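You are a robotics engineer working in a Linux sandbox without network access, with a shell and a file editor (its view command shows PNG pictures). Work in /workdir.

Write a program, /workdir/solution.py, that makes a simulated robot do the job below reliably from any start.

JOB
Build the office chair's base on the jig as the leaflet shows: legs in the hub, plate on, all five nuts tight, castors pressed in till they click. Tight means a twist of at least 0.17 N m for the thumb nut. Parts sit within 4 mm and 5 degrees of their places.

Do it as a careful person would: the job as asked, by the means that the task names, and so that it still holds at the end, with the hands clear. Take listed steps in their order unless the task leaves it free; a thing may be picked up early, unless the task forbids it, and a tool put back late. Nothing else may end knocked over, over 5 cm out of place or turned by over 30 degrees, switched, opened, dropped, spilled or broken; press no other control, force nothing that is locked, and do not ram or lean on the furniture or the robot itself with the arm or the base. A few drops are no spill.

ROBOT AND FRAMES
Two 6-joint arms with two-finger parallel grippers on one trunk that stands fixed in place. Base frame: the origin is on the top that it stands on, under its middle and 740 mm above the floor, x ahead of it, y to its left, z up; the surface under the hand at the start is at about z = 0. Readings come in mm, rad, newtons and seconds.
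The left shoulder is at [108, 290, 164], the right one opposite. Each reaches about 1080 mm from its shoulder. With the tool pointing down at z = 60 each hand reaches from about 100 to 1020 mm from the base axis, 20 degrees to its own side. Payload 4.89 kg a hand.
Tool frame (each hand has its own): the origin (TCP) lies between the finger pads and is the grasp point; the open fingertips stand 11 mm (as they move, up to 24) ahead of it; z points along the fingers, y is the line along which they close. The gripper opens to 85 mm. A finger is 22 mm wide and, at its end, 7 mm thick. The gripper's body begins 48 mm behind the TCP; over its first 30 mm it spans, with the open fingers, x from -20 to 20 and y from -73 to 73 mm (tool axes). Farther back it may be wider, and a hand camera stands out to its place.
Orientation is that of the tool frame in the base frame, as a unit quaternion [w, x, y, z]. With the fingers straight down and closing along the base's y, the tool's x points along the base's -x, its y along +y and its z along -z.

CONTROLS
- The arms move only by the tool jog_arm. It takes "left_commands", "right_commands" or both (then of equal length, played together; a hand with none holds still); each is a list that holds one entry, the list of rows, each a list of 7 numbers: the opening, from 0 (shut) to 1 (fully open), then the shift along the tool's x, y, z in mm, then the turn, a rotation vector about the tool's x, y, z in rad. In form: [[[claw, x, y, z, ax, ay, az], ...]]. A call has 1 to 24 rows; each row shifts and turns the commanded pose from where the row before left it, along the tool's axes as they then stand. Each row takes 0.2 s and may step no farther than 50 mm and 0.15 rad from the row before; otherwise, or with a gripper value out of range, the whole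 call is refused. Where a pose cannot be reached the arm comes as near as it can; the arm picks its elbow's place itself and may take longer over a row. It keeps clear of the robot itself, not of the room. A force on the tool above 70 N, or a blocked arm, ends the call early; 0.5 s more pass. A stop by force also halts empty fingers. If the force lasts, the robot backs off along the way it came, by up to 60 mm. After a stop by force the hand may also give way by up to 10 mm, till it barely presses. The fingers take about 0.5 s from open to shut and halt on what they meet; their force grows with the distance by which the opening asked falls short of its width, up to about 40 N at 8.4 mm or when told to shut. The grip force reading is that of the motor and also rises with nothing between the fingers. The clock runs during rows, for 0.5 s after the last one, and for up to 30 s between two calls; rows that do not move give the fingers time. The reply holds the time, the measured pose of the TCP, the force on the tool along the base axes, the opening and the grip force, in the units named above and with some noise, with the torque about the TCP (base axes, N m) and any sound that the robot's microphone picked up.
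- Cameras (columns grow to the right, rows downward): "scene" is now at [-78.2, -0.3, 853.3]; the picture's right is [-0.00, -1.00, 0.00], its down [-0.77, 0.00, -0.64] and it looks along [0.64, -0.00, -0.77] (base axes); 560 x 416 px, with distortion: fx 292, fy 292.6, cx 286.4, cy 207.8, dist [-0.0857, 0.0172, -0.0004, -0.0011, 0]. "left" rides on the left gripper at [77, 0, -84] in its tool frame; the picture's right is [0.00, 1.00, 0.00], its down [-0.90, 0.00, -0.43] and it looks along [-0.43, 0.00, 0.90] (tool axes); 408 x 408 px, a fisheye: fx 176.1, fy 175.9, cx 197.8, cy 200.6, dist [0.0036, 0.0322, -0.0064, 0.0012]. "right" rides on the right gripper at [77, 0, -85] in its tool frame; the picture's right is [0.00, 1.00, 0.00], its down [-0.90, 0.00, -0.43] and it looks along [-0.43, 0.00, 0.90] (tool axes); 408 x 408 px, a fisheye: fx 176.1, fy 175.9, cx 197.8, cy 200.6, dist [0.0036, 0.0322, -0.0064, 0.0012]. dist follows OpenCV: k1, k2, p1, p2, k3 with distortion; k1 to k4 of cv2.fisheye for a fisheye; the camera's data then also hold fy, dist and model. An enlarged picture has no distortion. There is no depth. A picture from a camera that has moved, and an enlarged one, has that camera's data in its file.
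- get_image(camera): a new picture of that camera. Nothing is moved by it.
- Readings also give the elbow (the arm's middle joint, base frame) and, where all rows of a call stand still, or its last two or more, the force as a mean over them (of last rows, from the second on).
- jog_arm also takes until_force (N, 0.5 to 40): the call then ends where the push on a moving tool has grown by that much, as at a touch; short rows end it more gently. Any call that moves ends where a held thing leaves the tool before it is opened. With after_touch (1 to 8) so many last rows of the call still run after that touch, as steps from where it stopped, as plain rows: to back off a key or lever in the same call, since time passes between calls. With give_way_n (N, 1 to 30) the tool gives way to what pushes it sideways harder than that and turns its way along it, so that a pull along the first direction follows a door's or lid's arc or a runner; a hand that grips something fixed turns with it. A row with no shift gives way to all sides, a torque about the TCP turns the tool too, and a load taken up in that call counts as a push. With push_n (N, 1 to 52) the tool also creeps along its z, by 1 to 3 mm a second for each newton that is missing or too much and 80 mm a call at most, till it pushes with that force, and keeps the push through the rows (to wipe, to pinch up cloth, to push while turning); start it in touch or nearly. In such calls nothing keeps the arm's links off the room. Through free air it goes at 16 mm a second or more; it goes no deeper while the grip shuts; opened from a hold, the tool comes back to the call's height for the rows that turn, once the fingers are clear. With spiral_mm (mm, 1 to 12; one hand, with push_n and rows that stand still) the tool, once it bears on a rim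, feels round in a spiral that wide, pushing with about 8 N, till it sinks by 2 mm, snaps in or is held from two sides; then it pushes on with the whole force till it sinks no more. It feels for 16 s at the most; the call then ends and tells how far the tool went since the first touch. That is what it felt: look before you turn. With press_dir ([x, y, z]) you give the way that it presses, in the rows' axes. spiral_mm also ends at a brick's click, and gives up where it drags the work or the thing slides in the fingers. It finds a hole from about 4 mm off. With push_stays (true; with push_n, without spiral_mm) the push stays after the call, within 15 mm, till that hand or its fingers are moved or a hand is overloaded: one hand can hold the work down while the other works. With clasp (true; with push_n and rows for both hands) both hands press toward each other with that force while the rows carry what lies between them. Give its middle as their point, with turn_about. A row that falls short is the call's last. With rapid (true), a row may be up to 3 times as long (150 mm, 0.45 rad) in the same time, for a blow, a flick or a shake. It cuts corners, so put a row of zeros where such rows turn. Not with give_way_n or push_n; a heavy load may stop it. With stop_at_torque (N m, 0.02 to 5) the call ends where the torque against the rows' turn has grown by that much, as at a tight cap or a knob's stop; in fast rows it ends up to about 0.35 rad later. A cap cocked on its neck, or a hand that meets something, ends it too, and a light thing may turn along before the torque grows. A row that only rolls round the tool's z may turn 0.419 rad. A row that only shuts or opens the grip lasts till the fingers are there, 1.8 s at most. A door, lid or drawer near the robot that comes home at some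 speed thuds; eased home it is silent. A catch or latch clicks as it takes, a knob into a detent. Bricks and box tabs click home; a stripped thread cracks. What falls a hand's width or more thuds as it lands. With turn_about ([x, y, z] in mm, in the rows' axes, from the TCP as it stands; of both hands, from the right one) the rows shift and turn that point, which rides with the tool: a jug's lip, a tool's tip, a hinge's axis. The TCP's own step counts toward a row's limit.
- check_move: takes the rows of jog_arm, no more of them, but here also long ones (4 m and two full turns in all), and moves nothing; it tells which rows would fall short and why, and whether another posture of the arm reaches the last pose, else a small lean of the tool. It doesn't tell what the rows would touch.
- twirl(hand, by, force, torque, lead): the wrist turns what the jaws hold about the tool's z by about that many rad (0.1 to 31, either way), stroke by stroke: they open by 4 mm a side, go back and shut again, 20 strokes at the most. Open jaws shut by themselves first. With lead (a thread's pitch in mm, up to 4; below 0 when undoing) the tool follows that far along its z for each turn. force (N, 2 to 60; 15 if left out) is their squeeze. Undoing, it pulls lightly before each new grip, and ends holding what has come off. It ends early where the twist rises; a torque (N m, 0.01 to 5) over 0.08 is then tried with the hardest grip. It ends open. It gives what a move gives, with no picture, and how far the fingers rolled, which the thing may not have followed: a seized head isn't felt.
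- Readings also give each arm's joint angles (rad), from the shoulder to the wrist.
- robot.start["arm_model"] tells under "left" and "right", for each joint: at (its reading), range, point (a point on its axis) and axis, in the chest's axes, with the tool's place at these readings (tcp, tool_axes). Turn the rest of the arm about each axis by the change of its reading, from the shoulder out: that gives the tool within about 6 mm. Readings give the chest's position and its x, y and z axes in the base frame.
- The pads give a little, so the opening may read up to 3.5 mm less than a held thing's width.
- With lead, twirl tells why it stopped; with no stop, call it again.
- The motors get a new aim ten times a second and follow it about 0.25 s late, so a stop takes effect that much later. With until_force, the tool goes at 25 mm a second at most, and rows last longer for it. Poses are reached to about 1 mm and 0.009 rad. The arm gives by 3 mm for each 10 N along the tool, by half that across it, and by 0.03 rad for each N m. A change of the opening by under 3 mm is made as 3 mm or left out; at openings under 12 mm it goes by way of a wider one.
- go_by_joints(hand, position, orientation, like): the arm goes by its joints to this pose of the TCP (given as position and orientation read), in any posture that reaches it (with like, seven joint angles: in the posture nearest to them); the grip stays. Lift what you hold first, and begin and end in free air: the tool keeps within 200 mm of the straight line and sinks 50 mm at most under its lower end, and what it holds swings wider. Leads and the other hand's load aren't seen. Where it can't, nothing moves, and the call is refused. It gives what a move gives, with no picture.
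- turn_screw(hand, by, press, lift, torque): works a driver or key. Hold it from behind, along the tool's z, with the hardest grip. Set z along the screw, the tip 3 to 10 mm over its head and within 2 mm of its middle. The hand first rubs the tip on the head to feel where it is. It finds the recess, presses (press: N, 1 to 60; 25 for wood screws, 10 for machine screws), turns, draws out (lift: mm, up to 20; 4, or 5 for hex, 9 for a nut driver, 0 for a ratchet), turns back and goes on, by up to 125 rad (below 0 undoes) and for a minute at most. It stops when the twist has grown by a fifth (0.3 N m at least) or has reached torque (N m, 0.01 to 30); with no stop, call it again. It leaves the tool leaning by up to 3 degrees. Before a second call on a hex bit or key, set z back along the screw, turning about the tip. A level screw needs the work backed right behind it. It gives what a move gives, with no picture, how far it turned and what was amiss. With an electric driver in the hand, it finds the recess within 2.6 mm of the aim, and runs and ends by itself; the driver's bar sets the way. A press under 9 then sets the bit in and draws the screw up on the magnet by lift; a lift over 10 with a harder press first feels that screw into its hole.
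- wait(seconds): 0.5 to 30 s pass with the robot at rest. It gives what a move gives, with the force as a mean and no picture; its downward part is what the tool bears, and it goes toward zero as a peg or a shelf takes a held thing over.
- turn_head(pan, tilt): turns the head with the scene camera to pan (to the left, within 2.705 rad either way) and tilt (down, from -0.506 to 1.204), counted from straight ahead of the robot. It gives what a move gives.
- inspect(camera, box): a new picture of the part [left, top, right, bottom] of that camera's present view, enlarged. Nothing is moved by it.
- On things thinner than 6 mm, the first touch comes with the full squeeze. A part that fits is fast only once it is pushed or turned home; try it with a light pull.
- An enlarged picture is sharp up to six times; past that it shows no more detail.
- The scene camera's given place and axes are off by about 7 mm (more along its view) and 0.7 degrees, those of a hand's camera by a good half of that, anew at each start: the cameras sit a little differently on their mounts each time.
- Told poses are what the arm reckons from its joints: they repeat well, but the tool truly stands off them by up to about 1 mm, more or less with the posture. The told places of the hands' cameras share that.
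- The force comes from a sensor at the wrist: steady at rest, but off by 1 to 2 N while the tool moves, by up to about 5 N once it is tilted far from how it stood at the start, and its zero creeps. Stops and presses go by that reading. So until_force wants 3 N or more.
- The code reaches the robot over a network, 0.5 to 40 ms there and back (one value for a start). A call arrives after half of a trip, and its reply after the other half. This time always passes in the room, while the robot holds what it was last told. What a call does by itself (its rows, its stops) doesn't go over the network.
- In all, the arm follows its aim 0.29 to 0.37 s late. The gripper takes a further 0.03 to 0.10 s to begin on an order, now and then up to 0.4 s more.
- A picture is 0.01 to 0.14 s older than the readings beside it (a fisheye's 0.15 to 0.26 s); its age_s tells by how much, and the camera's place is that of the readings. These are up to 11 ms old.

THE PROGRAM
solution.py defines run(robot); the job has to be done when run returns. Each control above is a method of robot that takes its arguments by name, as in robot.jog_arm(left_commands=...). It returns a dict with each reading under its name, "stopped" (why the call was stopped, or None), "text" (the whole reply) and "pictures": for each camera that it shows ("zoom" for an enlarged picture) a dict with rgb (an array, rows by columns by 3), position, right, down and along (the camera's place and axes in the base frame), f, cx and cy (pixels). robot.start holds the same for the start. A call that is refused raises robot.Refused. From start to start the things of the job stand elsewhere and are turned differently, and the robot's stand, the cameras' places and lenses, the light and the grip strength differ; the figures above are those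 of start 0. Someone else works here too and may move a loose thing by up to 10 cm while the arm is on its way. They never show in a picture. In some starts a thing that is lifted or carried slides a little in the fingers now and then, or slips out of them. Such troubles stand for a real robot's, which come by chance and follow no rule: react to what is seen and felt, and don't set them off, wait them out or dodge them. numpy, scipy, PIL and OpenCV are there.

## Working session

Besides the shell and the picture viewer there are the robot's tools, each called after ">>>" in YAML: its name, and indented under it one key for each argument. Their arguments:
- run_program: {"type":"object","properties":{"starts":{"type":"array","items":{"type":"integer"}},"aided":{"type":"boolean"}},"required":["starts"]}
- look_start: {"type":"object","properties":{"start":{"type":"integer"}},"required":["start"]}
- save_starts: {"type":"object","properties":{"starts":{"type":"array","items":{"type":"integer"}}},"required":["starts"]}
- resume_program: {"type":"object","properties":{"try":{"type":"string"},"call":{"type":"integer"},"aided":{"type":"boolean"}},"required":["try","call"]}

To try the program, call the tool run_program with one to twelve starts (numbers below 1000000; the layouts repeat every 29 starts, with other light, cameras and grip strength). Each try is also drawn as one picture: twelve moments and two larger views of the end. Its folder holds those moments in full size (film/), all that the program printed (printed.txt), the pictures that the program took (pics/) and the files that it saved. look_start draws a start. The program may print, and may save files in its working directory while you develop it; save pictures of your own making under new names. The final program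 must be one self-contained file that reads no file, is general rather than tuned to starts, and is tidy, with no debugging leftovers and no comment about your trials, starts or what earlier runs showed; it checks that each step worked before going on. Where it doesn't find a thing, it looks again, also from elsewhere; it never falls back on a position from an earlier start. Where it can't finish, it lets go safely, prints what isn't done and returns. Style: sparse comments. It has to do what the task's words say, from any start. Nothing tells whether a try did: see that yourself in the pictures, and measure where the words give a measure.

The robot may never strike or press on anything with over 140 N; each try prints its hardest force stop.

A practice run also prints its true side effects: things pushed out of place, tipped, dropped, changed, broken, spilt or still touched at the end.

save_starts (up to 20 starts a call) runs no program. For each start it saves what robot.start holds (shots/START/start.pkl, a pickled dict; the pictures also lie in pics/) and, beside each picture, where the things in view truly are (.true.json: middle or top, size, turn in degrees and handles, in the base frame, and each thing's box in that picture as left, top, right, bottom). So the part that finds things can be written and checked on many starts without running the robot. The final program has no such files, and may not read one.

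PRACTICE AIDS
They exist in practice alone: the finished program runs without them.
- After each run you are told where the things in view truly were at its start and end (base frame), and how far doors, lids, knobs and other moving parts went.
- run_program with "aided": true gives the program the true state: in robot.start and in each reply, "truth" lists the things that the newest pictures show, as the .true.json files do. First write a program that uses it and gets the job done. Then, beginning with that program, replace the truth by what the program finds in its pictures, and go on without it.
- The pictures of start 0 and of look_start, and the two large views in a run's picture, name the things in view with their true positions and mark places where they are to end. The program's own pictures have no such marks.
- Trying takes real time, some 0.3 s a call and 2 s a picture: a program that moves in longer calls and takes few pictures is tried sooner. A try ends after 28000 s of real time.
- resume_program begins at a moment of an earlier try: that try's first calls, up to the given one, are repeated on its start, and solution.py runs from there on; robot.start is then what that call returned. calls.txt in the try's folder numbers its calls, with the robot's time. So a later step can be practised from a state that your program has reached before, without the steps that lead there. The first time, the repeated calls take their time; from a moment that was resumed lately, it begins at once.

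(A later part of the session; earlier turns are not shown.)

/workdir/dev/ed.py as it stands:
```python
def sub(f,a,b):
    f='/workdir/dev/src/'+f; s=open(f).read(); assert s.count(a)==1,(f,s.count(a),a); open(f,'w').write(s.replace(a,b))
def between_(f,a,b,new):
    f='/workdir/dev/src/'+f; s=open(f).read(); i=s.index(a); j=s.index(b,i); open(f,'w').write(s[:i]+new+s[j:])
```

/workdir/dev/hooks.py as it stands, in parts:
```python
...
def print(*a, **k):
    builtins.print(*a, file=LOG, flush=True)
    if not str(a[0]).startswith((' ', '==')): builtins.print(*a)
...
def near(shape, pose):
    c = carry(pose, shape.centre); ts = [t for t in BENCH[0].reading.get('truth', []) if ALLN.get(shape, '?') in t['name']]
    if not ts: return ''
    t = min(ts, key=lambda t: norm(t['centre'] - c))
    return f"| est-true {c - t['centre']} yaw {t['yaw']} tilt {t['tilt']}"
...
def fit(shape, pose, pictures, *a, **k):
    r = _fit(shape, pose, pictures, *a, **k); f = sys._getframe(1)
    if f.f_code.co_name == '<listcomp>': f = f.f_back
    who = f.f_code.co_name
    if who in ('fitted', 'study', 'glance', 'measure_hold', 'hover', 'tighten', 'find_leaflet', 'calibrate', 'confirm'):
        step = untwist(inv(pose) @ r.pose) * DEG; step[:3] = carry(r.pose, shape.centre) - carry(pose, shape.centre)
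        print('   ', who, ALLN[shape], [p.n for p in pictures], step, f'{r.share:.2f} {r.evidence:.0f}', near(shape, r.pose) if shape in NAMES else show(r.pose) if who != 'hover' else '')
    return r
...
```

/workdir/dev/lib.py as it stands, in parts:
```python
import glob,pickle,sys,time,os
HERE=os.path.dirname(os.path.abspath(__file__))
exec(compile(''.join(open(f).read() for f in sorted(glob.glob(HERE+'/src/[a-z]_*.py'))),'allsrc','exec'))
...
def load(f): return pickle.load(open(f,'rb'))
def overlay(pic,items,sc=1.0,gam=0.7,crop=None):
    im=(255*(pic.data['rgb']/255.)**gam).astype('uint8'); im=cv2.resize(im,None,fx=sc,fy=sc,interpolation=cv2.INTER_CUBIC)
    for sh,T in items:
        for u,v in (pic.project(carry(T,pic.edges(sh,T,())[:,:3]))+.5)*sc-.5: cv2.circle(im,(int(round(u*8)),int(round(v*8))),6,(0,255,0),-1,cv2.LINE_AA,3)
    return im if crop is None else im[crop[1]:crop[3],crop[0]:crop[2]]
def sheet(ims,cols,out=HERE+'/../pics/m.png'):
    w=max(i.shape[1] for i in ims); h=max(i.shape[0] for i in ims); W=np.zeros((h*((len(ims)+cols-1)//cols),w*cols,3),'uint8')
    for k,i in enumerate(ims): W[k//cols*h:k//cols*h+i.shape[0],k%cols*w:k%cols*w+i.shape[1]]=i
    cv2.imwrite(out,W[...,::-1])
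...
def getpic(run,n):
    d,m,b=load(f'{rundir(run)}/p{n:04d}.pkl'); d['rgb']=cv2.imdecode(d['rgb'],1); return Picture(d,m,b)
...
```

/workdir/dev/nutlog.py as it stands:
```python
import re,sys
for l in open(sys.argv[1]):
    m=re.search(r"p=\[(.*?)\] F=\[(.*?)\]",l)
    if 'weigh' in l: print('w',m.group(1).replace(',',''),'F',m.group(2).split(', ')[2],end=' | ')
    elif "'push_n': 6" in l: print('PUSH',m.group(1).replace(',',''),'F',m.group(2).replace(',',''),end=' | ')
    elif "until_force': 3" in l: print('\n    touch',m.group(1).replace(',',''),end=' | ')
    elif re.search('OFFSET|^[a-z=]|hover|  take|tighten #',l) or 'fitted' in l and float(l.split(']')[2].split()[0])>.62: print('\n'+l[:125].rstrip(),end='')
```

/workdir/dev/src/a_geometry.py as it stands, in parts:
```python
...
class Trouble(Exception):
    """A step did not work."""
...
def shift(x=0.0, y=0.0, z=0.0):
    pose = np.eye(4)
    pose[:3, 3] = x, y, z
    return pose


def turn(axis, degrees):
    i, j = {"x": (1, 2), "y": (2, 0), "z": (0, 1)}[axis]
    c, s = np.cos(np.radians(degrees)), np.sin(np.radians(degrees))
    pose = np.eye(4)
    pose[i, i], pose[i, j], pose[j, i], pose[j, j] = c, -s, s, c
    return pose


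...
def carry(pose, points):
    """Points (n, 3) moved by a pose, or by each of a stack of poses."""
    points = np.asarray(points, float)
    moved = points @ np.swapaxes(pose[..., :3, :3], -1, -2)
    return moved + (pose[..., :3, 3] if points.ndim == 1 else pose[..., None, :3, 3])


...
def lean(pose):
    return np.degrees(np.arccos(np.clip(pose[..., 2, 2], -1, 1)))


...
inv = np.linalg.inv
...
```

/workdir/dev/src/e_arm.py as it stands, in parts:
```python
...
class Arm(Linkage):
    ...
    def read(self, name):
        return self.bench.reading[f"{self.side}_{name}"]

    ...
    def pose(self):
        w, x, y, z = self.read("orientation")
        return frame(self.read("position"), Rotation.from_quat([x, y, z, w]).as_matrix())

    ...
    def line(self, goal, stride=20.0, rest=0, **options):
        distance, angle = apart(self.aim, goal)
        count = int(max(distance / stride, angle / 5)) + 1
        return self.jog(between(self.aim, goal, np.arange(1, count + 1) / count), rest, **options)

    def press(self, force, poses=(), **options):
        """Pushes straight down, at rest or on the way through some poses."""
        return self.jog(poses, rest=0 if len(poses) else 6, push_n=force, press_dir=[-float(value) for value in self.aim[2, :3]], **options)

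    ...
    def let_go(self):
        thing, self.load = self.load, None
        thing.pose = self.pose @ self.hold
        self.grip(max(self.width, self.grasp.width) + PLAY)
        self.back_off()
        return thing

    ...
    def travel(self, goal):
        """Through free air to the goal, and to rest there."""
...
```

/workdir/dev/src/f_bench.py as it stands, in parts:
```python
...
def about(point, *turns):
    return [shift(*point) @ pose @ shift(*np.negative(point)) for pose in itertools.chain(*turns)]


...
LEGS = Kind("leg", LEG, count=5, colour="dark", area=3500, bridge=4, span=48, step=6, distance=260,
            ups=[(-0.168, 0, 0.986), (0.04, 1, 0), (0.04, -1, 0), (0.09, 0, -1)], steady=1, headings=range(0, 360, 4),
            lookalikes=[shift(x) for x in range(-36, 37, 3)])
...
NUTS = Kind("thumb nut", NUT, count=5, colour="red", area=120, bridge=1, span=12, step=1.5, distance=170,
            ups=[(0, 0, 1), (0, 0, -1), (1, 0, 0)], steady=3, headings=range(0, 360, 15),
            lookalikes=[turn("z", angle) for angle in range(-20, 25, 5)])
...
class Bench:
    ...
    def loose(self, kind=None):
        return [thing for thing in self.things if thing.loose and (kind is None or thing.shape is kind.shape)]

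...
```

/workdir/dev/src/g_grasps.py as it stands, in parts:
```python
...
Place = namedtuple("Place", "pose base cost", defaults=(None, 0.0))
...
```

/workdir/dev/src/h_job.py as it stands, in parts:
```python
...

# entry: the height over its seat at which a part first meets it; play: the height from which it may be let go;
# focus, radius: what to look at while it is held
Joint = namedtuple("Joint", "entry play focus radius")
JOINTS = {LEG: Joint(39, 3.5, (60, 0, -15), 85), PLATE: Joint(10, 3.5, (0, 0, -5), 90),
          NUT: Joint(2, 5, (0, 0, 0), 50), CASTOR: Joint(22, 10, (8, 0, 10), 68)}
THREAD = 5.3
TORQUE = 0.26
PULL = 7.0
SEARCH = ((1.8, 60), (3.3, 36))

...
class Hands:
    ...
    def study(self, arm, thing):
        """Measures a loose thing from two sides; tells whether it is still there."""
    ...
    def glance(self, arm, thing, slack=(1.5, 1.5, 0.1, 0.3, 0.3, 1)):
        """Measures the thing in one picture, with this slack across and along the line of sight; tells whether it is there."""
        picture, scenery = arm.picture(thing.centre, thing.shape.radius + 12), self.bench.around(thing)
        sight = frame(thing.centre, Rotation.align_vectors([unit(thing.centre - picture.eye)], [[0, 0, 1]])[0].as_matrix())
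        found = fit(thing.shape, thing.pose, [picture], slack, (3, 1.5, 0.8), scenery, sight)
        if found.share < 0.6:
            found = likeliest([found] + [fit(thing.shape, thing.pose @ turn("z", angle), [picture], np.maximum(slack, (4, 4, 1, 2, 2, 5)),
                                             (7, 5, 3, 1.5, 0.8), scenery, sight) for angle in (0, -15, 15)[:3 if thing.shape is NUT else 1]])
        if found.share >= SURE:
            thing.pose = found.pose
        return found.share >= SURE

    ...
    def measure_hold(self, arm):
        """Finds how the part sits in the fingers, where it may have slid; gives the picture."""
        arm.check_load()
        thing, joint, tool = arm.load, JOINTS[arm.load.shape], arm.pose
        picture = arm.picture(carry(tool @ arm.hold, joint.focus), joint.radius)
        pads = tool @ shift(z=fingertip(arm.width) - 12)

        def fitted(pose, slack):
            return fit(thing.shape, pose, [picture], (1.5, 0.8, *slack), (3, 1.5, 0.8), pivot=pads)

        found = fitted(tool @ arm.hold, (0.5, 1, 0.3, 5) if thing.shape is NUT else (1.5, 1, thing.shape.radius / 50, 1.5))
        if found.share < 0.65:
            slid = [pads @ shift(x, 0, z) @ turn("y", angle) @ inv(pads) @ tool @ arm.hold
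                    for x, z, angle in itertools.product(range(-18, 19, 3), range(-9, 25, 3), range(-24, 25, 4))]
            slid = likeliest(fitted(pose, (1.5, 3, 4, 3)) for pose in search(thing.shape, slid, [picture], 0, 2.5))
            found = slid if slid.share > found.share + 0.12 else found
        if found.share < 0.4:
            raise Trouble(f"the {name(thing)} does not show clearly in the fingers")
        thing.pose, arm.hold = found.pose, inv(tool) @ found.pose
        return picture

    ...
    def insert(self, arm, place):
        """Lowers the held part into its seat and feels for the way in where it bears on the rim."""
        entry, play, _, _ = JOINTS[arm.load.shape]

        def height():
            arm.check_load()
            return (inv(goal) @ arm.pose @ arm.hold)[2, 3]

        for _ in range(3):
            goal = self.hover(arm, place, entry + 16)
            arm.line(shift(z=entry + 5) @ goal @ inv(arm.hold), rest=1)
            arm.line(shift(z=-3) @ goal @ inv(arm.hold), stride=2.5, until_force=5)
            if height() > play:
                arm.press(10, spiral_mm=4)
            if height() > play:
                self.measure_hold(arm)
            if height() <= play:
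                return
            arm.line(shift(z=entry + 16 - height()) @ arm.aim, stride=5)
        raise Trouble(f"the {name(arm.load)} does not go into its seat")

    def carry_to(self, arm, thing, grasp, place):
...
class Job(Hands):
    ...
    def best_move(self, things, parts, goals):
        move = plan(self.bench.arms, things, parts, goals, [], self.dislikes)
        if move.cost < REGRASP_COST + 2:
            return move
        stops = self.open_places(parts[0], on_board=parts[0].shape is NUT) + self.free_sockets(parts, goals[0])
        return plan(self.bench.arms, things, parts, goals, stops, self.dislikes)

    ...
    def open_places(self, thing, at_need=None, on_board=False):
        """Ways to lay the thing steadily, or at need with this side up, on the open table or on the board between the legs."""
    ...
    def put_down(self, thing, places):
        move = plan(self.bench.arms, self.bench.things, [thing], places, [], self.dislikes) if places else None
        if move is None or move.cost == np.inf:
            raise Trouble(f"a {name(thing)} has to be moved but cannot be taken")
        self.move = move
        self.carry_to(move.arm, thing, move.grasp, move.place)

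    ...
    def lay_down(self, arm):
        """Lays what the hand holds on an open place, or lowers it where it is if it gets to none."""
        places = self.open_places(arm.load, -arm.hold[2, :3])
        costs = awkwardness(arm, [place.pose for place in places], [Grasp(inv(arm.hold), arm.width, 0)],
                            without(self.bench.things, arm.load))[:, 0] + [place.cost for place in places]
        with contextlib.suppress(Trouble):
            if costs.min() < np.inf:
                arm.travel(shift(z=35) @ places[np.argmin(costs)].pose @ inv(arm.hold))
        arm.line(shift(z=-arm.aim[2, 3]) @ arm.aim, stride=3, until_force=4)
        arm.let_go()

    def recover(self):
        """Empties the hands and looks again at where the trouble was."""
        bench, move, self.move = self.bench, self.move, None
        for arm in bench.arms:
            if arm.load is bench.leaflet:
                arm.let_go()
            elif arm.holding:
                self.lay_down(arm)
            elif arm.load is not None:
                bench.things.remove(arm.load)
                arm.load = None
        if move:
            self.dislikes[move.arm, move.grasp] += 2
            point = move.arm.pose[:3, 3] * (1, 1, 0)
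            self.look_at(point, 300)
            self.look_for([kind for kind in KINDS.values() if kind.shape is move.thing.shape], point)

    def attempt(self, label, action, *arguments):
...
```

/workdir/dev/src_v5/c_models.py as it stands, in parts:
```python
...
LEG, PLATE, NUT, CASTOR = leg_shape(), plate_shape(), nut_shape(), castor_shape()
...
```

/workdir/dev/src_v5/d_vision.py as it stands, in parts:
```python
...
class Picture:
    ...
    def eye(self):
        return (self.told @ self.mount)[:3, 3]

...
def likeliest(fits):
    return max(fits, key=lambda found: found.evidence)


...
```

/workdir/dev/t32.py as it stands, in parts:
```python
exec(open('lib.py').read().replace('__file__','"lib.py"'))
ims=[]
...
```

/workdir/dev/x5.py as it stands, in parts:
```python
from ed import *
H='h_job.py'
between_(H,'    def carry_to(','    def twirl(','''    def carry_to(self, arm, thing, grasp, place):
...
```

View /workdir/pics/m.png

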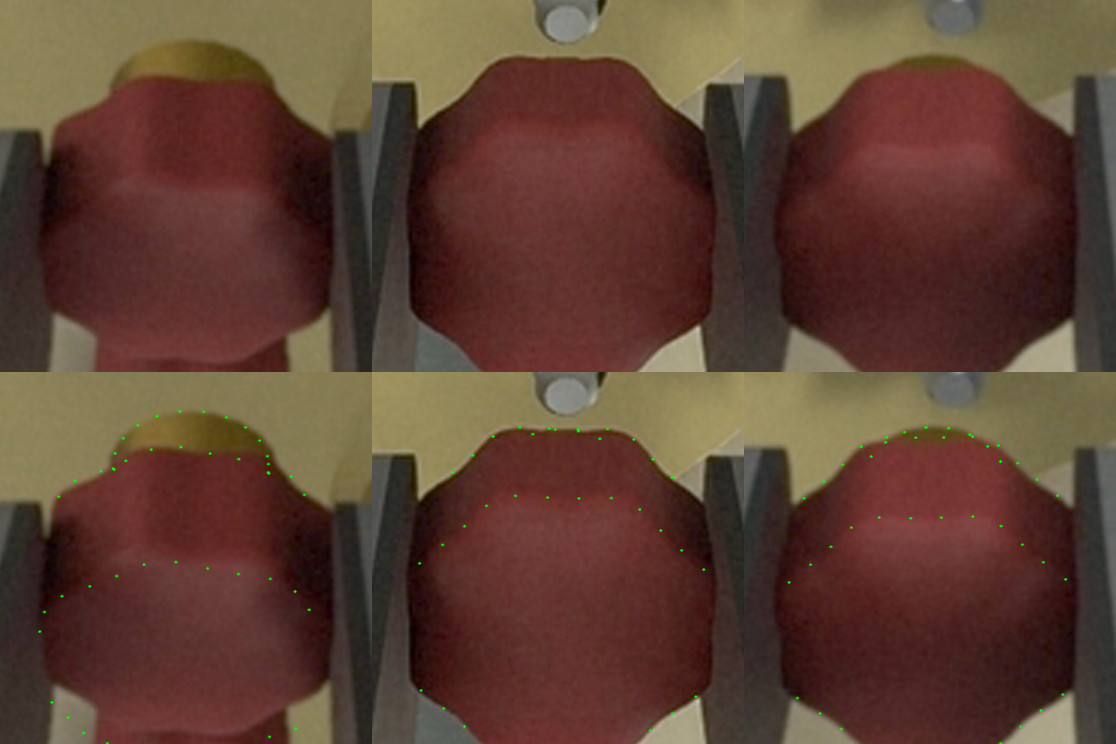

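```bash
cd /workdir/dev; python3 - <<'E'
from ed import *
H='h_job.py'
sub(H,'SEARCH = ((1.8, 60), (3.3, 36))','SEARCH = ((2.6, 60), (5.0, 36))')
sub(H,'''            return fit(thing.shape, pose, [picture], (1.5, 0.8, *slack), (3, 1.5, 0.8), pivot=pads)
''','''            return likeliest(fit(thing.shape, pose @ twin, [picture], (1.5, 0.8, *slack), (3, 1.5, 0.8), pivot=pads) for twin in joint.twins)
''')
sub(H,'''        picture = arm.picture(carry(tool @ arm.hold, joint.focus), joint.radius)
''','''        if thing.shape is CASTOR and arm.width < arm.grasp.width - 1.7:
            raise Trouble("the castor has rolled between the fingers")
        picture = arm.picture(carry(tool @ arm.hold, joint.focus), joint.radius)
''')
sub(H,'''            found = likeliest([found] + [fit(thing.shape, thing.pose @ turn("z", angle), [picture], np.maximum(slack, (4, 4, 1, 2, 2, 5)),
                                             (7, 5, 3, 1.5, 0.8), scenery, sight) for angle in (0, -15, 15)[:3 if thing.shape is NUT else 1]])
''','''            found = likeliest([found] + [fit(thing.shape, thing.pose @ twin, [picture], np.maximum(slack, (4, 4, 1, 2, 2, 5)),
                                             (7, 5, 3, 1.5, 0.8), scenery, sight) for twin in JOINTS[thing.shape].twins])
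''')
between_(H,'# entry: the height over','THREAD =','''# entry: the height over its seat at which a part first meets it; play: the height from which it may be let go;
# focus, radius: what to look at while it is held; twins: turns of it that look nearly alike
Joint = namedtuple("Joint", "entry play focus radius twins", defaults=[[np.eye(4)]])
JOINTS = {LEG: Joint(39, 3.5, (60, 0, -15), 85), PLATE: Joint(10, 3.5, (0, 0, -5), 90), CASTOR: Joint(22, 10, (8, 0, 10), 68),
          NUT: Joint(2, 5, (0, 0, 0), 50, [turn("z", angle) for angle in (0, -15, 15)])}
''')
sub(H,'''                arm.press(10, spiral_mm=4)
            if height() > play:
                self.measure_hold(arm)
''','''                arm.press(10, spiral_mm=4)
                self.measure_hold(arm)
''')
sub(H,'''        with contextlib.suppress(Trouble):
            if costs.min() < np.inf:
                arm.travel(shift(z=35) @ places[np.argmin(costs)].pose @ inv(arm.hold))
        arm.line(shift(z=-arm.aim[2, 3]) @ arm.aim, stride=3, until_force=4)
        arm.let_go()
''','''        with contextlib.suppress(Trouble):
            if costs.min() < np.inf:
                arm.line(shift(z=25) @ arm.aim, stride=5, until_force=14)
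                arm.travel(shift(z=35) @ places[np.argmin(costs)].pose @ inv(arm.hold))
        if arm.holding:
            arm.line(shift(z=-arm.aim[2, 3]) @ arm.aim, stride=3, until_force=4)
            arm.let_go()
''')
sub(H,'''            elif arm.load is not None:
''','''            if arm.load is not None:
''')
E
cat > e31.py <<'E'
def run(robot):
    j = Job(robot); b = j.bench
    def topple(leg):
        j.study(b.right, leg); rolls = [r for r in about(LEG.centre, [turn('x', 74), turn('x', -74)]) if lean(leg.pose @ r) > lean(leg.pose)]
        spots = [Place(leg.pose)] + j.open_places(leg, leg.pose[2, :3])
        j.put_down(leg, [Place(shift(z=z) @ s.pose @ r, cost=z / 5) for s in spots if abs(lean(s.pose) - lean(leg.pose)) < 20 for r in rolls for z in (12, 24, 36, 48)])
        j.study(b.right, leg); print('TOPPLED lean', lean(leg.pose), near(LEG, leg.pose))
    for st in j.steps[:4]: j.attempt(*st)
    leg = b.loose(LEGS)[0]
    for _ in range(2): j.attempt('topple', topple, leg)
    j.attempt(*j.steps[4]); j.attempt(*j.steps[5])
    for k in range(2):
        nut = b.loose(NUTS)[0]; others = b.loose(NUTS)[1:]
        for o in others: o.loose = False
        goals = [p for p in j.open_places(nut) if lean(p.pose) > 170]
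        def flip():
            for _ in range(4):
                j.study(b.left, nut); print('NUT lean', lean(nut.pose), near(NUT, nut.pose))
                if lean(nut.pose) > 160: return
                m = j.move = j.best_move(b.things, [nut], goals); j.carry_to(m.arm, nut, m.grasp, m.place)
        j.attempt('flip', flip); j.attempt(*j.steps[6 + k])
        for o in others: o.loose = True
E
python3 build.py dev e31.py ../runs/029_start14/cp_leg1.pkl; grep "== leg 1" ../runs/029_start14/log.txt
```

```text
1872 lines
== leg 1 call 78 t=134.8 real 267 missing [0, 0, 0, 0]
```

>>> resume_program:
  try: "029_start14"
  call: 78
  aided: true

```text
start 14: the program crashed; ended at 167 s after 10 calls; force stops 0; side effects: cb leg1 is still touched; picture: runs/033_start14/film.png
truly, at the start (base frame, mm): base leg middle [790.0, -356.0, 17.0], turned 90.0 degrees; base leg middle [710.0, -356.0, 17.0], turned 90.0 degrees; base leg middle [630.0, -356.0, 17.0], turned 90.0 degrees; base leg middle [550.0, -356.0, 17.0], turned 90.0 degrees; base leg middle [470.0, -356.0, 17.0], turned 90.0 degrees; clamp plate middle [786.0, 571.0, 9.0], turned -134.0 degrees; twin-wheel castor middle [595.0, 479.0, 24.0], turned 46.0 degrees; thumb nut middle [646.0, 311.0, 11.0], turned -66.0 degrees; twin-wheel castor middle [792.0, 439.0, 24.0], turned 47.0 degrees; thumb nut middle [738.0, 323.0, 11.0], turned 158.0 degrees; twin-wheel castor middle [516.0, 287.0, 24.0], turned -60.0 degrees; thumb nut middle [492.0, 516.0, 11.0], turned 84.0 degrees; twin-wheel castor middle [608.0, 590.0, 24.0], turned 10.0 degrees; thumb nut middle [395.0, 515.0, 11.0], turned 91.0 degrees; twin-wheel castor middle [337.0, 387.0, 24.0], turned 142.0 degrees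; thumb nut middle [436.0, 435.0, 11.0], turned 24.0 degrees
truly, at the end (base frame, mm): base leg middle [790.0, -356.0, 17.0], turned 90.0 degrees; base leg middle [710.0, -356.0, 66.0], turned 90.0 degrees; base leg middle [630.0, -356.0, 17.0], turned 90.0 degrees; base leg middle [550.0, -356.0, 17.0], turned 90.0 degrees; base leg middle [470.0, -356.0, 17.0], turned 90.0 degrees; clamp plate middle [786.0, 571.0, 9.0], turned -134.0 degrees; twin-wheel castor middle [595.0, 479.0, 24.0], turned 46.0 degrees; thumb nut middle [646.0, 311.0, 11.0], turned -66.0 degrees; twin-wheel castor middle [792.0, 439.0, 24.0], turned 47.0 degrees; thumb nut middle [738.0, 323.0, 11.0], turned 158.0 degrees; twin-wheel castor middle [516.0, 287.0, 24.0], turned -60.0 degrees; thumb nut middle [492.0, 516.0, 11.0], turned 84.0 degrees; twin-wheel castor middle [608.0, 590.0, 24.0], turned 10.0 degrees; thumb nut middle [395.0, 515.0, 11.0], turned 91.0 degrees; twin-wheel castor middle [337.0, 387.0, 24.0], turned 142.0 degrees; thumb nut middle [436.0, 435.0, 11.0], turned 24.0 degrees
Traceback (most recent call last):
  File "solution.py", line 1857, in run
    for st in j.steps[:4]: j.attempt(*st)
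                           ~~~~~~~~~^^^^^
  File "solution.py", line 1834, in attempt
    return _attempt(self, label, *a)
  File "solution.py", line 1715, in attempt
    action(*arguments)
    ~~~~~~^^^^^^^^^^^^
  File "solution.py", line 1494, in fit_leg
    self.mount(LEGS, [Place(self.bench.hub.pose @ fifth, self.bench.hub)]).loose = False
    ~~~~~~~~~~^^^^^^^^^^^^^^^^^^^^^^^^^^^^^^^^^^^^^^^^^^^^^^^^^^^^^^^^^^^^
  File "solution.py", line 1534, in mount
    self.carry_to(arm, thing, grasp, place)
    ~~~~~~~~~~~~~^^^^^^^^^^^^^^^^^^^^^^^^^^
  File "solution.py", line 1342, in carry_to
    self.insert(arm, place)
    ~~~~~~~~~~~^^^^^^^^^^^^
  File "solution.py", line 1815, in g
    print(f'  {method} #{NCALL[0]}', text(*a)); r = f(*a, **k)
                                                    ~^^^^^^^^^
  File "solution.py", line 1315, in insert
    entry, play, _, _ = JOINTS[arm.load.shape]
    ^^^^^^^^^^^^^^^^^
ValueError: too many values to unpack (expected 4)
```

```bash
cd /workdir/dev; L=$(ls -d ../runs/033*)/log.txt; sed -n '/== topple/,$p' $L | grep "  take\|^[a-zA-Z=]\|lay_down\|width\|recognise\|roll_over\|put_aside" | sed "s/jog_arm //; s/ g \[.* to / to /" | cut -c1-150 | head -80
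```

```text
(no output)
```

```bash
cd /workdir/dev; python3 - <<'E'
from ed import *
sub('h_job.py','entry, play, _, _ = JOINTS[arm.load.shape]','entry, play, *_ = JOINTS[arm.load.shape]')
E
python3 build.py dev e31.py ../runs/029_start14/cp_leg1.pkl; python3 -m pyflakes ../solution.py 2>&1 | head -5
```

```text
1872 lines
python3.13: No module named pyflakes
```

>>> resume_program:
  try: "029_start14"
  call: 78
  aided: true

```text
start 14: the program ran to its end; ended at 1794 s after 695 calls; force stops 0; side effects: none; picture: runs/034_start14/film.png
truly, at the start (base frame, mm): base leg middle [790.0, -356.0, 17.0], turned 90.0 degrees; base leg middle [710.0, -356.0, 17.0], turned 90.0 degrees; base leg middle [630.0, -356.0, 17.0], turned 90.0 degrees; base leg middle [550.0, -356.0, 17.0], turned 90.0 degrees; base leg middle [470.0, -356.0, 17.0], turned 90.0 degrees; clamp plate middle [786.0, 571.0, 9.0], turned -134.0 degrees; twin-wheel castor middle [595.0, 479.0, 24.0], turned 46.0 degrees; thumb nut middle [646.0, 311.0, 11.0], turned -66.0 degrees; twin-wheel castor middle [792.0, 439.0, 24.0], turned 47.0 degrees; thumb nut middle [738.0, 323.0, 11.0], turned 158.0 degrees; twin-wheel castor middle [516.0, 287.0, 24.0], turned -60.0 degrees; thumb nut middle [492.0, 516.0, 11.0], turned 84.0 degrees; twin-wheel castor middle [608.0, 590.0, 24.0], turned 10.0 degrees; thumb nut middle [395.0, 515.0, 11.0], turned 91.0 degrees; twin-wheel castor middle [337.0, 387.0, 24.0], turned 142.0 degrees; thumb nut middle [436.0, 435.0, 11.0], turned 24.0 degrees
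truly, at the end (base frame, mm): base leg middle [539.0, -46.0, 51.0], turned -144.0 degrees; base leg middle [712.0, 192.0, 51.0], turned 72.0 degrees; base leg middle [525.0, -416.0, 22.0], turned 61.0 degrees; base leg middle [539.0, 136.0, 51.0], turned 144.0 degrees; base leg middle [820.0, 45.0, 51.0], turned 0.0 degrees; clamp plate middle [665.0, 45.0, 71.0], turned 162.0 degrees; twin-wheel castor middle [595.0, 479.0, 24.0], turned 46.0 degrees; thumb nut middle [646.0, 311.0, 11.0], turned -66.0 degrees; twin-wheel castor middle [792.0, 439.0, 24.0], turned 47.0 degrees; thumb nut middle [738.0, 323.0, 11.0], turned 158.0 degrees; twin-wheel castor middle [516.0, 287.0, 24.0], turned -60.0 degrees; thumb nut middle [492.0, 516.0, 11.0], turned 84.0 degrees; twin-wheel castor middle [608.0, 590.0, 24.0], turned 10.0 degrees; thumb nut middle [608.0, 45.0, 76.0], turned 15.0 degrees; twin-wheel castor middle [337.0, 387.0, 24.0], turned 142.0 degrees; thumb nut middle [711.0, 79.0, 76.0], turned 42.0 degrees
TOPPLED lean 73.83719005404858 | est-true [64.5 32.5 22. ] yaw 101.0 tilt 90
topple: the leg is no longer where it was
topple: the leg is no longer where it was
topple: the leg is no longer where it was
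topple: the leg is no longer where it was
topple: the leg is no longer where it was
topple: the leg is no longer where it was
topple: the leg is no longer where it was
topple: the leg is no longer where it was
topple: the leg is no longer where it was
topple: the leg is no longer where it was
topple: the leg is no longer where it was
topple: the leg is no longer where it was
leg 5: the fingers did not close well on the leg
leg 5: the fingers did not close well on the leg
leg 5: the fingers did not close well on the leg
leg 5: the fingers did not close well on the leg
leg 5: the fingers did not close well on the leg
leg 5: the fingers did not close well on the leg
leg 5: the fingers met something by the leg
leg 5: the fingers did not close well on the leg
leg 5: the fingers did not close well on the leg
leg 5: the fingers did not close well on the leg
leg 5: the fingers did not close well on the leg
leg 5: the fingers met something by the leg
NUT lean 2.5402210997531967 | est-true [-0.8 -0.4 -0.1] yaw 24.0 tilt 0
NUT lean 2.1952039336777056 | est-true [-1.4 -0.8 -0.3] yaw -112.0 tilt 0
NUT lean 88.89011595040648 | est-true [-1.1 -0.4  2.1] yaw 32.0 tilt 90
NUT lean 176.30507570023542 | est-true [-0.3 -0.6  1.5] yaw 50.0 tilt 180
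thumb nut 1: the thumb nut does not catch the thread
NUT lean 3.2341986915873298 | est-true [-0.5 -0.1 -0.3] yaw 91.0 tilt 0
NUT lean 91.59899835092516 | est-true [-0.4 -0.1  0.9] yaw 31.0 tilt 90
NUT lean 176.73297085440046 | est-true [ 0.2 -1.   1.4] yaw -38.0 tilt 180
```

```bash
cd /workdir/dev; L=$(ls -d ../runs/034*)/log.txt; sed -n '/== topple/,$p' $L | grep "  take\|^[a-zA-Z=]\|lay_down\|width\|recognise\|roll_over\|put_aside" | sed "s/jog_arm //; s/ g \[.* to / to /" | cut -c1-150 | head -80
```

```text
== topple call 156 t=325.1 real 136 missing [0, 0, 0, 0]
    recognise leg [159, 161] -> [ 629.9 -507.    51.9] ypr [90.   9.5 -0.4] 0.90 209 | est-true [-0.1  0.2  0.4] yaw 90.0 tilt 10 5.6s
  take #161 right leg at [ 629.9 -355.8   17.4] cost 10.7 w 47.3 to table [ 700.3 -496.8   80.5] ypr [120.    9.5  73.6]
   -> width 47.1
    recognise leg [175] -> [ 572.6 -555.3   24.4] ypr [101.2   1.1 -91.9] 0.81 55 | est-true [-0.5 -0.7 -0.2] yaw 101.0 tilt 90 2.1s
TOPPLED lean 73.83719005404858 | est-true [64.5 32.5 22. ] yaw 101.0 tilt 90
== topple call 175 t=364.8 real 168 missing [0, 0, 0, 0]
  take #177 right leg at [ 616.5 -368.5   44. ] cost 9.6 w 28 to table [ 697.9 -499.3   73.9] ypr [120.1   9.5 147.6]
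topple: the leg is no longer where it was
  take #184 right leg at [ 616.5 -368.5   44. ] cost 9.6 w 28 to table [ 697.9 -499.3   73.9] ypr [120.1   9.5 147.6]
topple: the leg is no longer where it was
  take #192 right leg at [ 616.5 -368.5   44. ] cost 11.6 w 28 to table [ 697.9 -499.3   73.9] ypr [120.1   9.5 147.6]
topple: the leg is no longer where it was
  take #198 right leg at [ 616.5 -368.5   44. ] cost 11.6 w 28 to table [ 697.9 -499.3   73.9] ypr [120.1   9.5 147.6]
topple: the leg is no longer where it was
  take #206 right leg at [ 616.5 -368.5   44. ] cost 13.6 w 28 to table [ 697.9 -499.3   73.9] ypr [120.1   9.5 147.6]
topple: the leg is no longer where it was
  take #212 right leg at [ 616.5 -368.5   44. ] cost 13.6 w 28 to table [ 697.9 -499.3   73.9] ypr [120.1   9.5 147.6]
topple: the leg is no longer where it was
  take #220 right leg at [ 616.5 -368.5   44. ] cost 15.6 w 28 to table [ 697.9 -499.3   73.9] ypr [120.1   9.5 147.6]
topple: the leg is no longer where it was
  take #226 right leg at [ 616.5 -368.5   44. ] cost 15.6 w 28 to table [ 697.9 -499.3   73.9] ypr [120.1   9.5 147.6]
topple: the leg is no longer where it was
  take #234 right leg at [ 616.5 -368.5   44. ] cost 17.6 w 28 to table [ 697.9 -499.3   73.9] ypr [120.1   9.5 147.6]
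topple: the leg is no longer where it was
  take #240 right leg at [ 616.5 -368.5   44. ] cost 17.6 w 28 to table [ 697.9 -499.3   73.9] ypr [120.1   9.5 147.6]
topple: the leg is no longer where it was
  take #249 right leg at [ 616.5 -368.5   44. ] cost 19.6 w 28 to table [ 697.9 -499.3   73.9] ypr [120.1   9.5 147.6]
topple: the leg is no longer where it was
  take #255 right leg at [ 616.5 -368.5   44. ] cost 19.6 w 28 to table [ 697.9 -499.3   73.9] ypr [120.1   9.5 147.6]
topple: the leg is no longer where it was
== leg 5 call 258 t=521.0 real 261 missing [0, 0, 0, 0]
  roll_over #261 
    recognise leg [264, 266] -> [ 574.2 -554.1   25.7] ypr [101.7   1.4 -92.4] 0.68 72 | est-true [-0.3  0.3  0.3] yaw 101.0 tilt 90 5.4s
  take #266 right leg at [ 551.7 -400.7   22.3] cost 10.7 w 28 to table [ 660.3 -532.9   45.7] ypr [118.5   1.4 -40.4]
leg 5: the fingers did not close well on the leg
  roll_over #275 
    recognise leg [278, 281] -> [ 563.4 -557.    25.8] ypr [ 98.4   1.1 -92. ] 0.67 67 | est-true [-0.2  0.5  1.2] yaw 98.0 tilt 90 5.0s
  take #281 right leg at [ 549.8 -402.5   23.2] cost 10.4 w 28 to table [ 661.1 -532.6   45.2] ypr [118.9   1.1 -40. ]
leg 5: the fingers did not close well on the leg
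  roll_over #289 
    recognise leg [292, 294] -> [ 551.4 -547.7   20.6] ypr [ 95.1   0.4 -97. ] 0.60 43 | est-true [-1.3 12.4 -1.3] yaw 95.0 tilt 90 4.8s
  take #294 right leg at [ 546.7 -392.6   20.7] cost 19.2 w 28 to table [ 662.4 -532.1   44.2] ypr [119.6   0.4 -45. ]
leg 5: the fingers did not close well on the leg
  roll_over #302 
    recognise leg [305, 307] -> [ 535.  -562.    27.3] ypr [ 89.1   1.9 -87.8] 0.82 130 | est-true [-2.3 -0.5 -0.2] yaw 89.0 tilt 90 4.8s
  take #307 right leg at [ 546.7 -407.5   21.8] cost 13.3 w 28 to table [ 659.8 -533.    47.3] ypr [118.2   1.9 -35.8]
leg 5: the fingers did not close well on the leg
  roll_over #316 
    recognise leg [319, 321] -> [ 522.9 -562.6   25.9] ypr [ 85.3   1.6 -92.3] 0.71 82 | est-true [-0.4 -0.   0. ] yaw 85.0 tilt 90 4.6s
  take #321 right leg at [ 544.6 -409.    22. ] cost 14.9 w 28 to table [ 659.9 -533.1   45.9] ypr [118.4   1.6 -40.3]
leg 5: the fingers did not close well on the leg
  roll_over #329 
    recognise leg [332, 334] -> [ 511.3 -562.8   26.3] ypr [ 82.3   1.8 -90.4] 0.80 112 | est-true [-1.9  0.3 -0.5] yaw 82.0 tilt 90 4.7s
  take #334 right leg at [ 541.1 -410.7   21.5] cost 15.2 w 28 to table [ 659.7 -533.1   46.1] ypr [118.2   1.8 -38.4]
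leg 5: the fingers did not close well on the leg
  roll_over #342 
    recognise leg [345, 347] -> [ 499.4 -561.7   25.5] ypr [ 78.6   1.6 -92.1] 0.73 89 | est-true [-1.1  0.3 -0.5] yaw 79.0 tilt 90 4.8s
  take #347 right leg at [ 538.9 -411.7   21.5] cost 17.1 w 28 to table [ 659.9 -533.1   46. ] ypr [118.4   1.6 -40.1]
leg 5: the fingers met something by the leg
  roll_over #356 
    recognise leg [360, 362] -> [ 492.5 -561.3   26. ] ypr [ 76.8   1.7 -92.3] 0.70 80 | est-true [-0.1  0.3 -0.3] yaw 77.0 tilt 90 4.8s
  take #362 right leg at [ 536.6 -412.6   21.6] cost 17.2 w 28 to table [ 659.1 -533.4   46.5] ypr [118.    1.9 -39.3]
leg 5: the fingers did not close well on the leg
  roll_over #370 
    recognise leg [373, 375] -> [ 481.1 -559.7   27.3] ypr [ 73.8   2.2 -89.1] 0.81 147 | est-true [-1.9  0.3 -0.9] yaw 74.0 tilt 90 4.6s
  take #375 right leg at [ 533.1 -413.7   21.1] cost 19.6 w 28 to table [ 658.8 -533.5   47.2] ypr [117.8   2.2 -37.1]
leg 5: the fingers did not close well on the leg
  roll_over #384 
    recognise leg [387, 389] -> [ 468.3 -556.5   27.2] ypr [ 69.6   2.2 -89.9] 0.83 152 | est-true [-1.3  0.4 -0.9] yaw 70.0 tilt 90 4.4s
  take #389 right leg at [ 530.7 -414.6   21.1] cost 19.6 w 28 to table [ 658.6 -533.6   46.9] ypr [117.8   2.2 -37.9]
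leg 5: the fingers did not close well on the leg
  roll_over #400 
    recognise leg [403, 405] -> [ 456.2 -552.9   27.3] ypr [ 66.1   2.5 -90. ] 0.78 133 | est-true [-1.8  0.9 -1.4] yaw 66.0 tilt 90 4.8s
  take #405 right leg at [ 527.2 -415.1   20.6] cost 21.4 w 28 to table [ 658.  -533.8   47.9] ypr [117.5   2.5 -38. ]
leg 5: the fingers did not close well on the leg
  roll_over #415 
    recognise leg [418, 420] -> [ 445.4 -549.    26.7] ypr [ 62.5   2.1 -90.3] 0.82 146 | est-true [-1.1  0.1 -0.8] yaw 62.0 tilt 90 4.8s
  take #420 right leg at [ 524.9 -415.9   21.2] cost 21.5 w 28 to table [ 659.  -533.4   46.6] ypr [117.9   2.1 -38.3]
leg 5: the fingers met something by the leg
```

```bash
cd /workdir/dev; sed -n '268,276p' ../runs/034_start14/calls.txt | cut -c1-260; L=../runs/034_start14/log.txt; sed -n '/== thumb nut 1/,/does not catch/p' $L > /tmp/l.txt; grep "fitted\|  take\|hover\|width" /tmp/l.txt | cut -c1-170; python3 nutlog.py /tmp/l.txt | grep touch | head -3; cat > t33.py <<'E'
exec(open('lib.py').read().replace('__file__','"lib.py"'))
run=(34,14); ims=[]
for n in (264,266):
    p=getpic(run,n); P=shift(574.2,-554.1,25.7)@turn('z',101.7)@turn('y',1.4)@turn('x',-92.4)
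    ims+=[overlay(p,[(LEG,P)],1.4)]
sheet(ims,2)
E
python3 t33.py
```

```text
268 545.0 s jog_arm
269 545.1 s inspect
270 547.9 s jog_arm
271 549.0 s jog_arm
272 550.0 s jog_arm
273 552.0 s jog_arm
274 557.1 s jog_arm
275 557.1 s get_image
276 559.2 s jog_arm
  take #507 left thumb nut at [483.8 625.4  12.6] cost 17.1 w 24 g [15.7  0.  -4.4] ypr [180.  55.  -0.] to table [479.  634.   11.6] ypr [120. -90.   0.]
   -> width 22.9
  take #523 left thumb nut at [485.1 623.2  12.9] cost 3.9 w 24 g [17.8  0.  27.5] ypr [180. -55. 180.] to seat [710.9  78.4  70.3] ypr [66.1  0.   0. ]
   -> width 22.9
    hover plate [535] [-0.3  0.2  0.1 -0.   0.  -0.2] 0.97 31 | est-true [-0.7 -0.2 -0.4] yaw 162.0 tilt 0
    touch 713.1 95.3 109.7 | PUSH 717.4 94.7 108.8 F -3.2 6.1 4.3 | w 717.9 91.7 113.8 F -2.0 | w 713.7 92.7 117.9 F -1.4 | 
    touch 714.1 92.4 109.6 | PUSH 718.4 90.3 109.5 F -4.9 1.6 6.0 | w 718.6 89.2 113.9 F -2.3 | w 716.9 90.1 117.8 F -1.2 | 
    touch 716.8 90.2 109.4 | PUSH 721.1 87.7 109.1 F -4.5 -0.8 7.0 | w 722.0 87.7 113.5 F -1.3 | w 720.0 89.6 117.7 F -1.3 | 
```

View /workdir/pics/m.png

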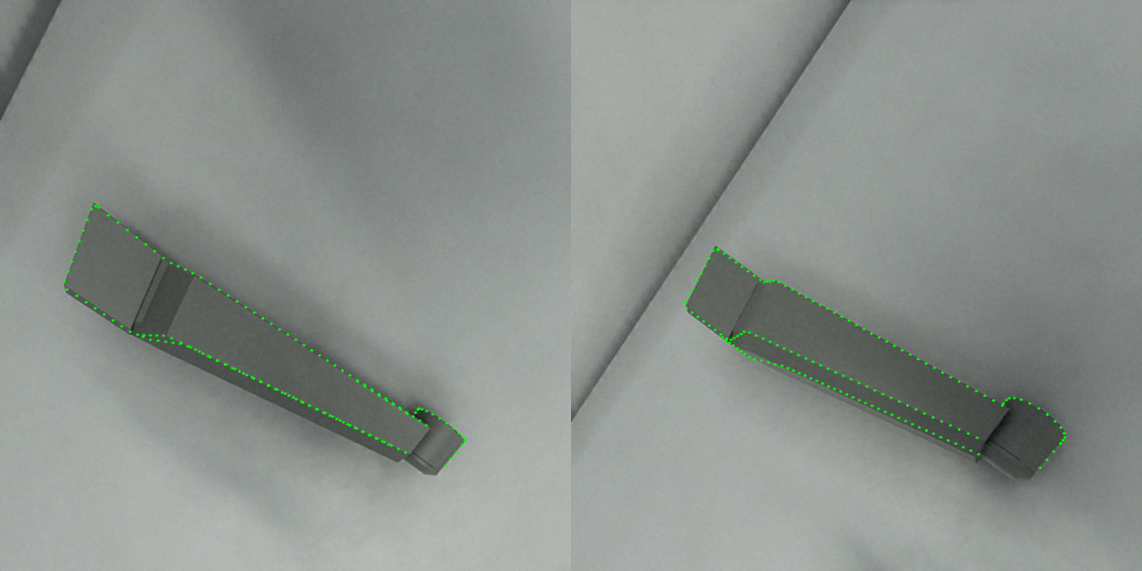

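```bash
cd /workdir/dev && cp -r src src_v6 && wc -l src/*.py hooks.py && cat src/g_grasps.py
```

```text
   81 src/a_geometry.py
  103 src/b_shapes.py
  130 src/c_models.py
  198 src/d_vision.py
  293 src/e_arm.py
  235 src/f_bench.py
  116 src/g_grasps.py
  582 src/h_job.py
  109 hooks.py
 1847 total


# ---------------------------------------------------------------- grasps and plans

REGRASP_COST = 6.0
FLATS = 48.0


@dataclass(eq=False)
class Grasp:
    pose: np.ndarray
    width: float
    cost: float


def pinches(contact, width, reach, tilt, cost=0.0, turned_cost=0.0):
    """The two grasps, half a turn apart, that close along the y of contact with the fingertips reach beyond it."""
    pose = contact @ turn("y", tilt) @ shift(z=reach - fingertip(width))
    return [Grasp(pose, width, cost), Grasp(pose @ turn("z", 180), width, cost + turned_cost)]


def leg_grasps():
    for x, z, width, cost in ((112, -11, 47.3, 0), (135, -8, 45.4, 1), (158, -5, 43.4, 3)):
        for tilt in range(-50, 60, 10):
            yield from pinches(shift(x, 0, z) @ DOWN, width, 10, tilt, cost + abs(tilt) / 25, turned_cost=2)
    for (roll, width, reach), tilt in itertools.product(((90, 28, 16), (-90, 28, 16), (180, 46.3, 6)), (-30, 0, 30)):
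        yield from pinches(shift(124, 0, -10) @ turn("x", roll) @ DOWN, width, reach, tilt, 4)


def plate_grasps():
    for angle, tilt in itertools.product(range(0, 180, 18), range(-48, 60, 12)):
        reach = (5.7 - 11 * np.sin(np.radians(abs(tilt)))) / np.cos(np.radians(tilt))
        yield from pinches(turn("z", angle) @ shift(z=10) @ DOWN, 55, reach, tilt, abs(tilt) / 12)


def nut_grasps():
    for angle, tilt in itertools.product(np.arange(0, 180, 22.5), (0, -20, 20, -40, 40, -55, 55, -90, 90, 180)):
        cost = 0.5 * (tilt != 0) + 0.5 * (angle % 45 == 0)
        yield from pinches(turn("z", angle) @ shift(z=15) @ DOWN, 24, 8 if tilt == 0 else 3, tilt, cost)
    for angle, tilt in itertools.product(np.arange(0, 180, 22.5), (-125, 125)):
        yield from pinches(turn("z", angle) @ shift(z=6.6) @ DOWN, 24, 5.5, tilt, 1)
    for angle, aside in itertools.product(range(0, 180, 15), (-5, 5)):
        yield from pinches(turn("z", angle) @ shift(aside, 0, 15) @ DOWN, 24, 1, 0, 4)


def castor_grasps():
    for tilt in range(-180, 180, 15):
        yield from pinches(shift(12, 0, 35) @ DOWN, FLATS, 14, tilt, turned_cost=1)
        yield from pinches(shift(20, 0, 29) @ turn("z", 90) @ DOWN, 57, 12, tilt, 1)
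        for slope in (35, 55, 80):
            yield from pinches(shift(*AXLE) @ turn("y", slope) @ shift(1.75) @ turn("z", 90) @ DOWN, 53.5, 12, tilt, 2.5)
    for tilt in (-55, -50):
        yield from pinches(shift(12, 0, 35) @ DOWN, FLATS, 14, tilt, turned_cost=1)
    for slope, tilt in itertools.product(range(0, 165, 15), (-90, 90)):
        yield from pinches(shift(*AXLE) @ turn("y", slope) @ shift(1.75) @ turn("z", 90) @ DOWN, 53.5, -8, tilt, 4)
    for slope, side, tilt in itertools.product((-60, -45, -30, 90), (-1, 1), (0, 30, 55, 125, 150, 180)):
        yield from pinches(shift(*AXLE) @ turn("y", slope) @ shift(0, 21 * side) @ turn("z", 90) @ DOWN, 53.5, 4, side * tilt, 6)


def leaflet_grasps():
    for y, tilt in itertools.product(range(-160, 161, 40), (-30, 0, 30)):
        yield from pinches(shift(-152.5, y, 263) @ turn("y", -30.2) @ turn("z", 90) @ DOWN, 26, 25, tilt, abs(y) / 50 + abs(tilt) / 30)


def fitting(shape, grasps):
    """Those grasps in which the opened hand keeps clear of the part itself."""
    part = [Thing(shape, np.eye(4))]
    return [grasp for grasp in grasps if all(
        gap(placed(grasp.pose @ shift(z=-back), hand_balls(grasp.width + PLAY)), part).min() > 0.9 for back in (0, 12, 25))]


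GRASPS = {shape: fitting(shape, grasps()) for shape, grasps in (
    (LEG, leg_grasps), (PLATE, plate_grasps), (NUT, nut_grasps), (CASTOR, castor_grasps), (LEAFLET, leaflet_grasps))}
Place = namedtuple("Place", "pose base cost", defaults=(None, 0.0))
Move = namedtuple("Move", "cost thing arm grasp place")


def without(things, unwanted):
    return [thing for thing in things if thing is not unwanted]


def awkwardness(arm, poses, grasps, things):
    """For each pose of a part and each grasp, the cost of taking it from there or of putting it there."""
    tools = np.array(poses)[:, None] @ np.array([grasp.pose for grasp in grasps]).reshape(-1, 4, 4)
    slant = 180 - lean(tools)
    gaps = np.where(slant < 78, 8.0, -np.inf)
    widths = np.broadcast_to([grasp.width for grasp in grasps], gaps.shape)
    roll = np.zeros(gaps.shape)
    for back, up in ((0, 0), (BACK, 0), (0, BACK), (BACK / 2, 0), (0, BACK / 2)):
        for width in np.unique(widths):
            chosen = (widths == width) & (gaps > 0.5)
            if chosen.any():
                moved = shift(z=up) @ tools[chosen] @ shift(z=-back)
                gaps[chosen] = np.minimum(gaps[chosen], arm.clearance(moved, width + PLAY, things, most=8.0))
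                roll[chosen] = np.maximum(roll[chosen], abs(arm.solve(moved)[0][:, 5]))
    return np.where((gaps > 0.5) & (roll < 2.96), (slant / 40) ** 2 + 10 / gaps.clip(0.5) - 1.25 + 8 * (roll - 2.55).clip(0), np.inf)


def plan(arms, things, parts, goals, stops, dislikes):
    """The first move of the cheapest way to get one of the parts to a goal; it may be taken anew at the stops."""
    grasps, places = GRASPS[parts[0].shape], goals + stops
    own = np.array([[grasp.cost + dislikes[arm, grasp] for grasp in grasps] for arm in arms])
    take = own + [[awkwardness(arm, [part.pose], grasps, without(things, part))[0] for arm in arms] for part in parts]
    put = np.full((len(places), *own.shape), np.inf)
    for k, arm in enumerate(arms):
        useful = np.flatnonzero((take[:, k].min(0) < np.inf) | bool(stops and take.min() < np.inf))
        put[:, k, useful] = awkwardness(arm, [place.pose for place in places], [grasps[g] for g in useful],
                                        things if len(parts) > 1 else without(things, parts[0]))
    put += np.array([place.cost for place in places])[:, None, None]
    onward = np.r_[np.zeros(len(goals)), np.full(len(stops), np.inf)]
    for _ in range(3):
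        in_hand = (put + onward[:, None, None]).min(0)
        onward[len(goals):] = (put[len(goals):] + own + in_hand).min((1, 2)) + REGRASP_COST
    costs = take[:, None] + put + onward[:, None, None]
    t, p, k, g = np.unravel_index(np.argmin(costs), costs.shape)
    return Move(costs[t, p, k, g], parts[t], arms[k], grasps[g], places[p])
```

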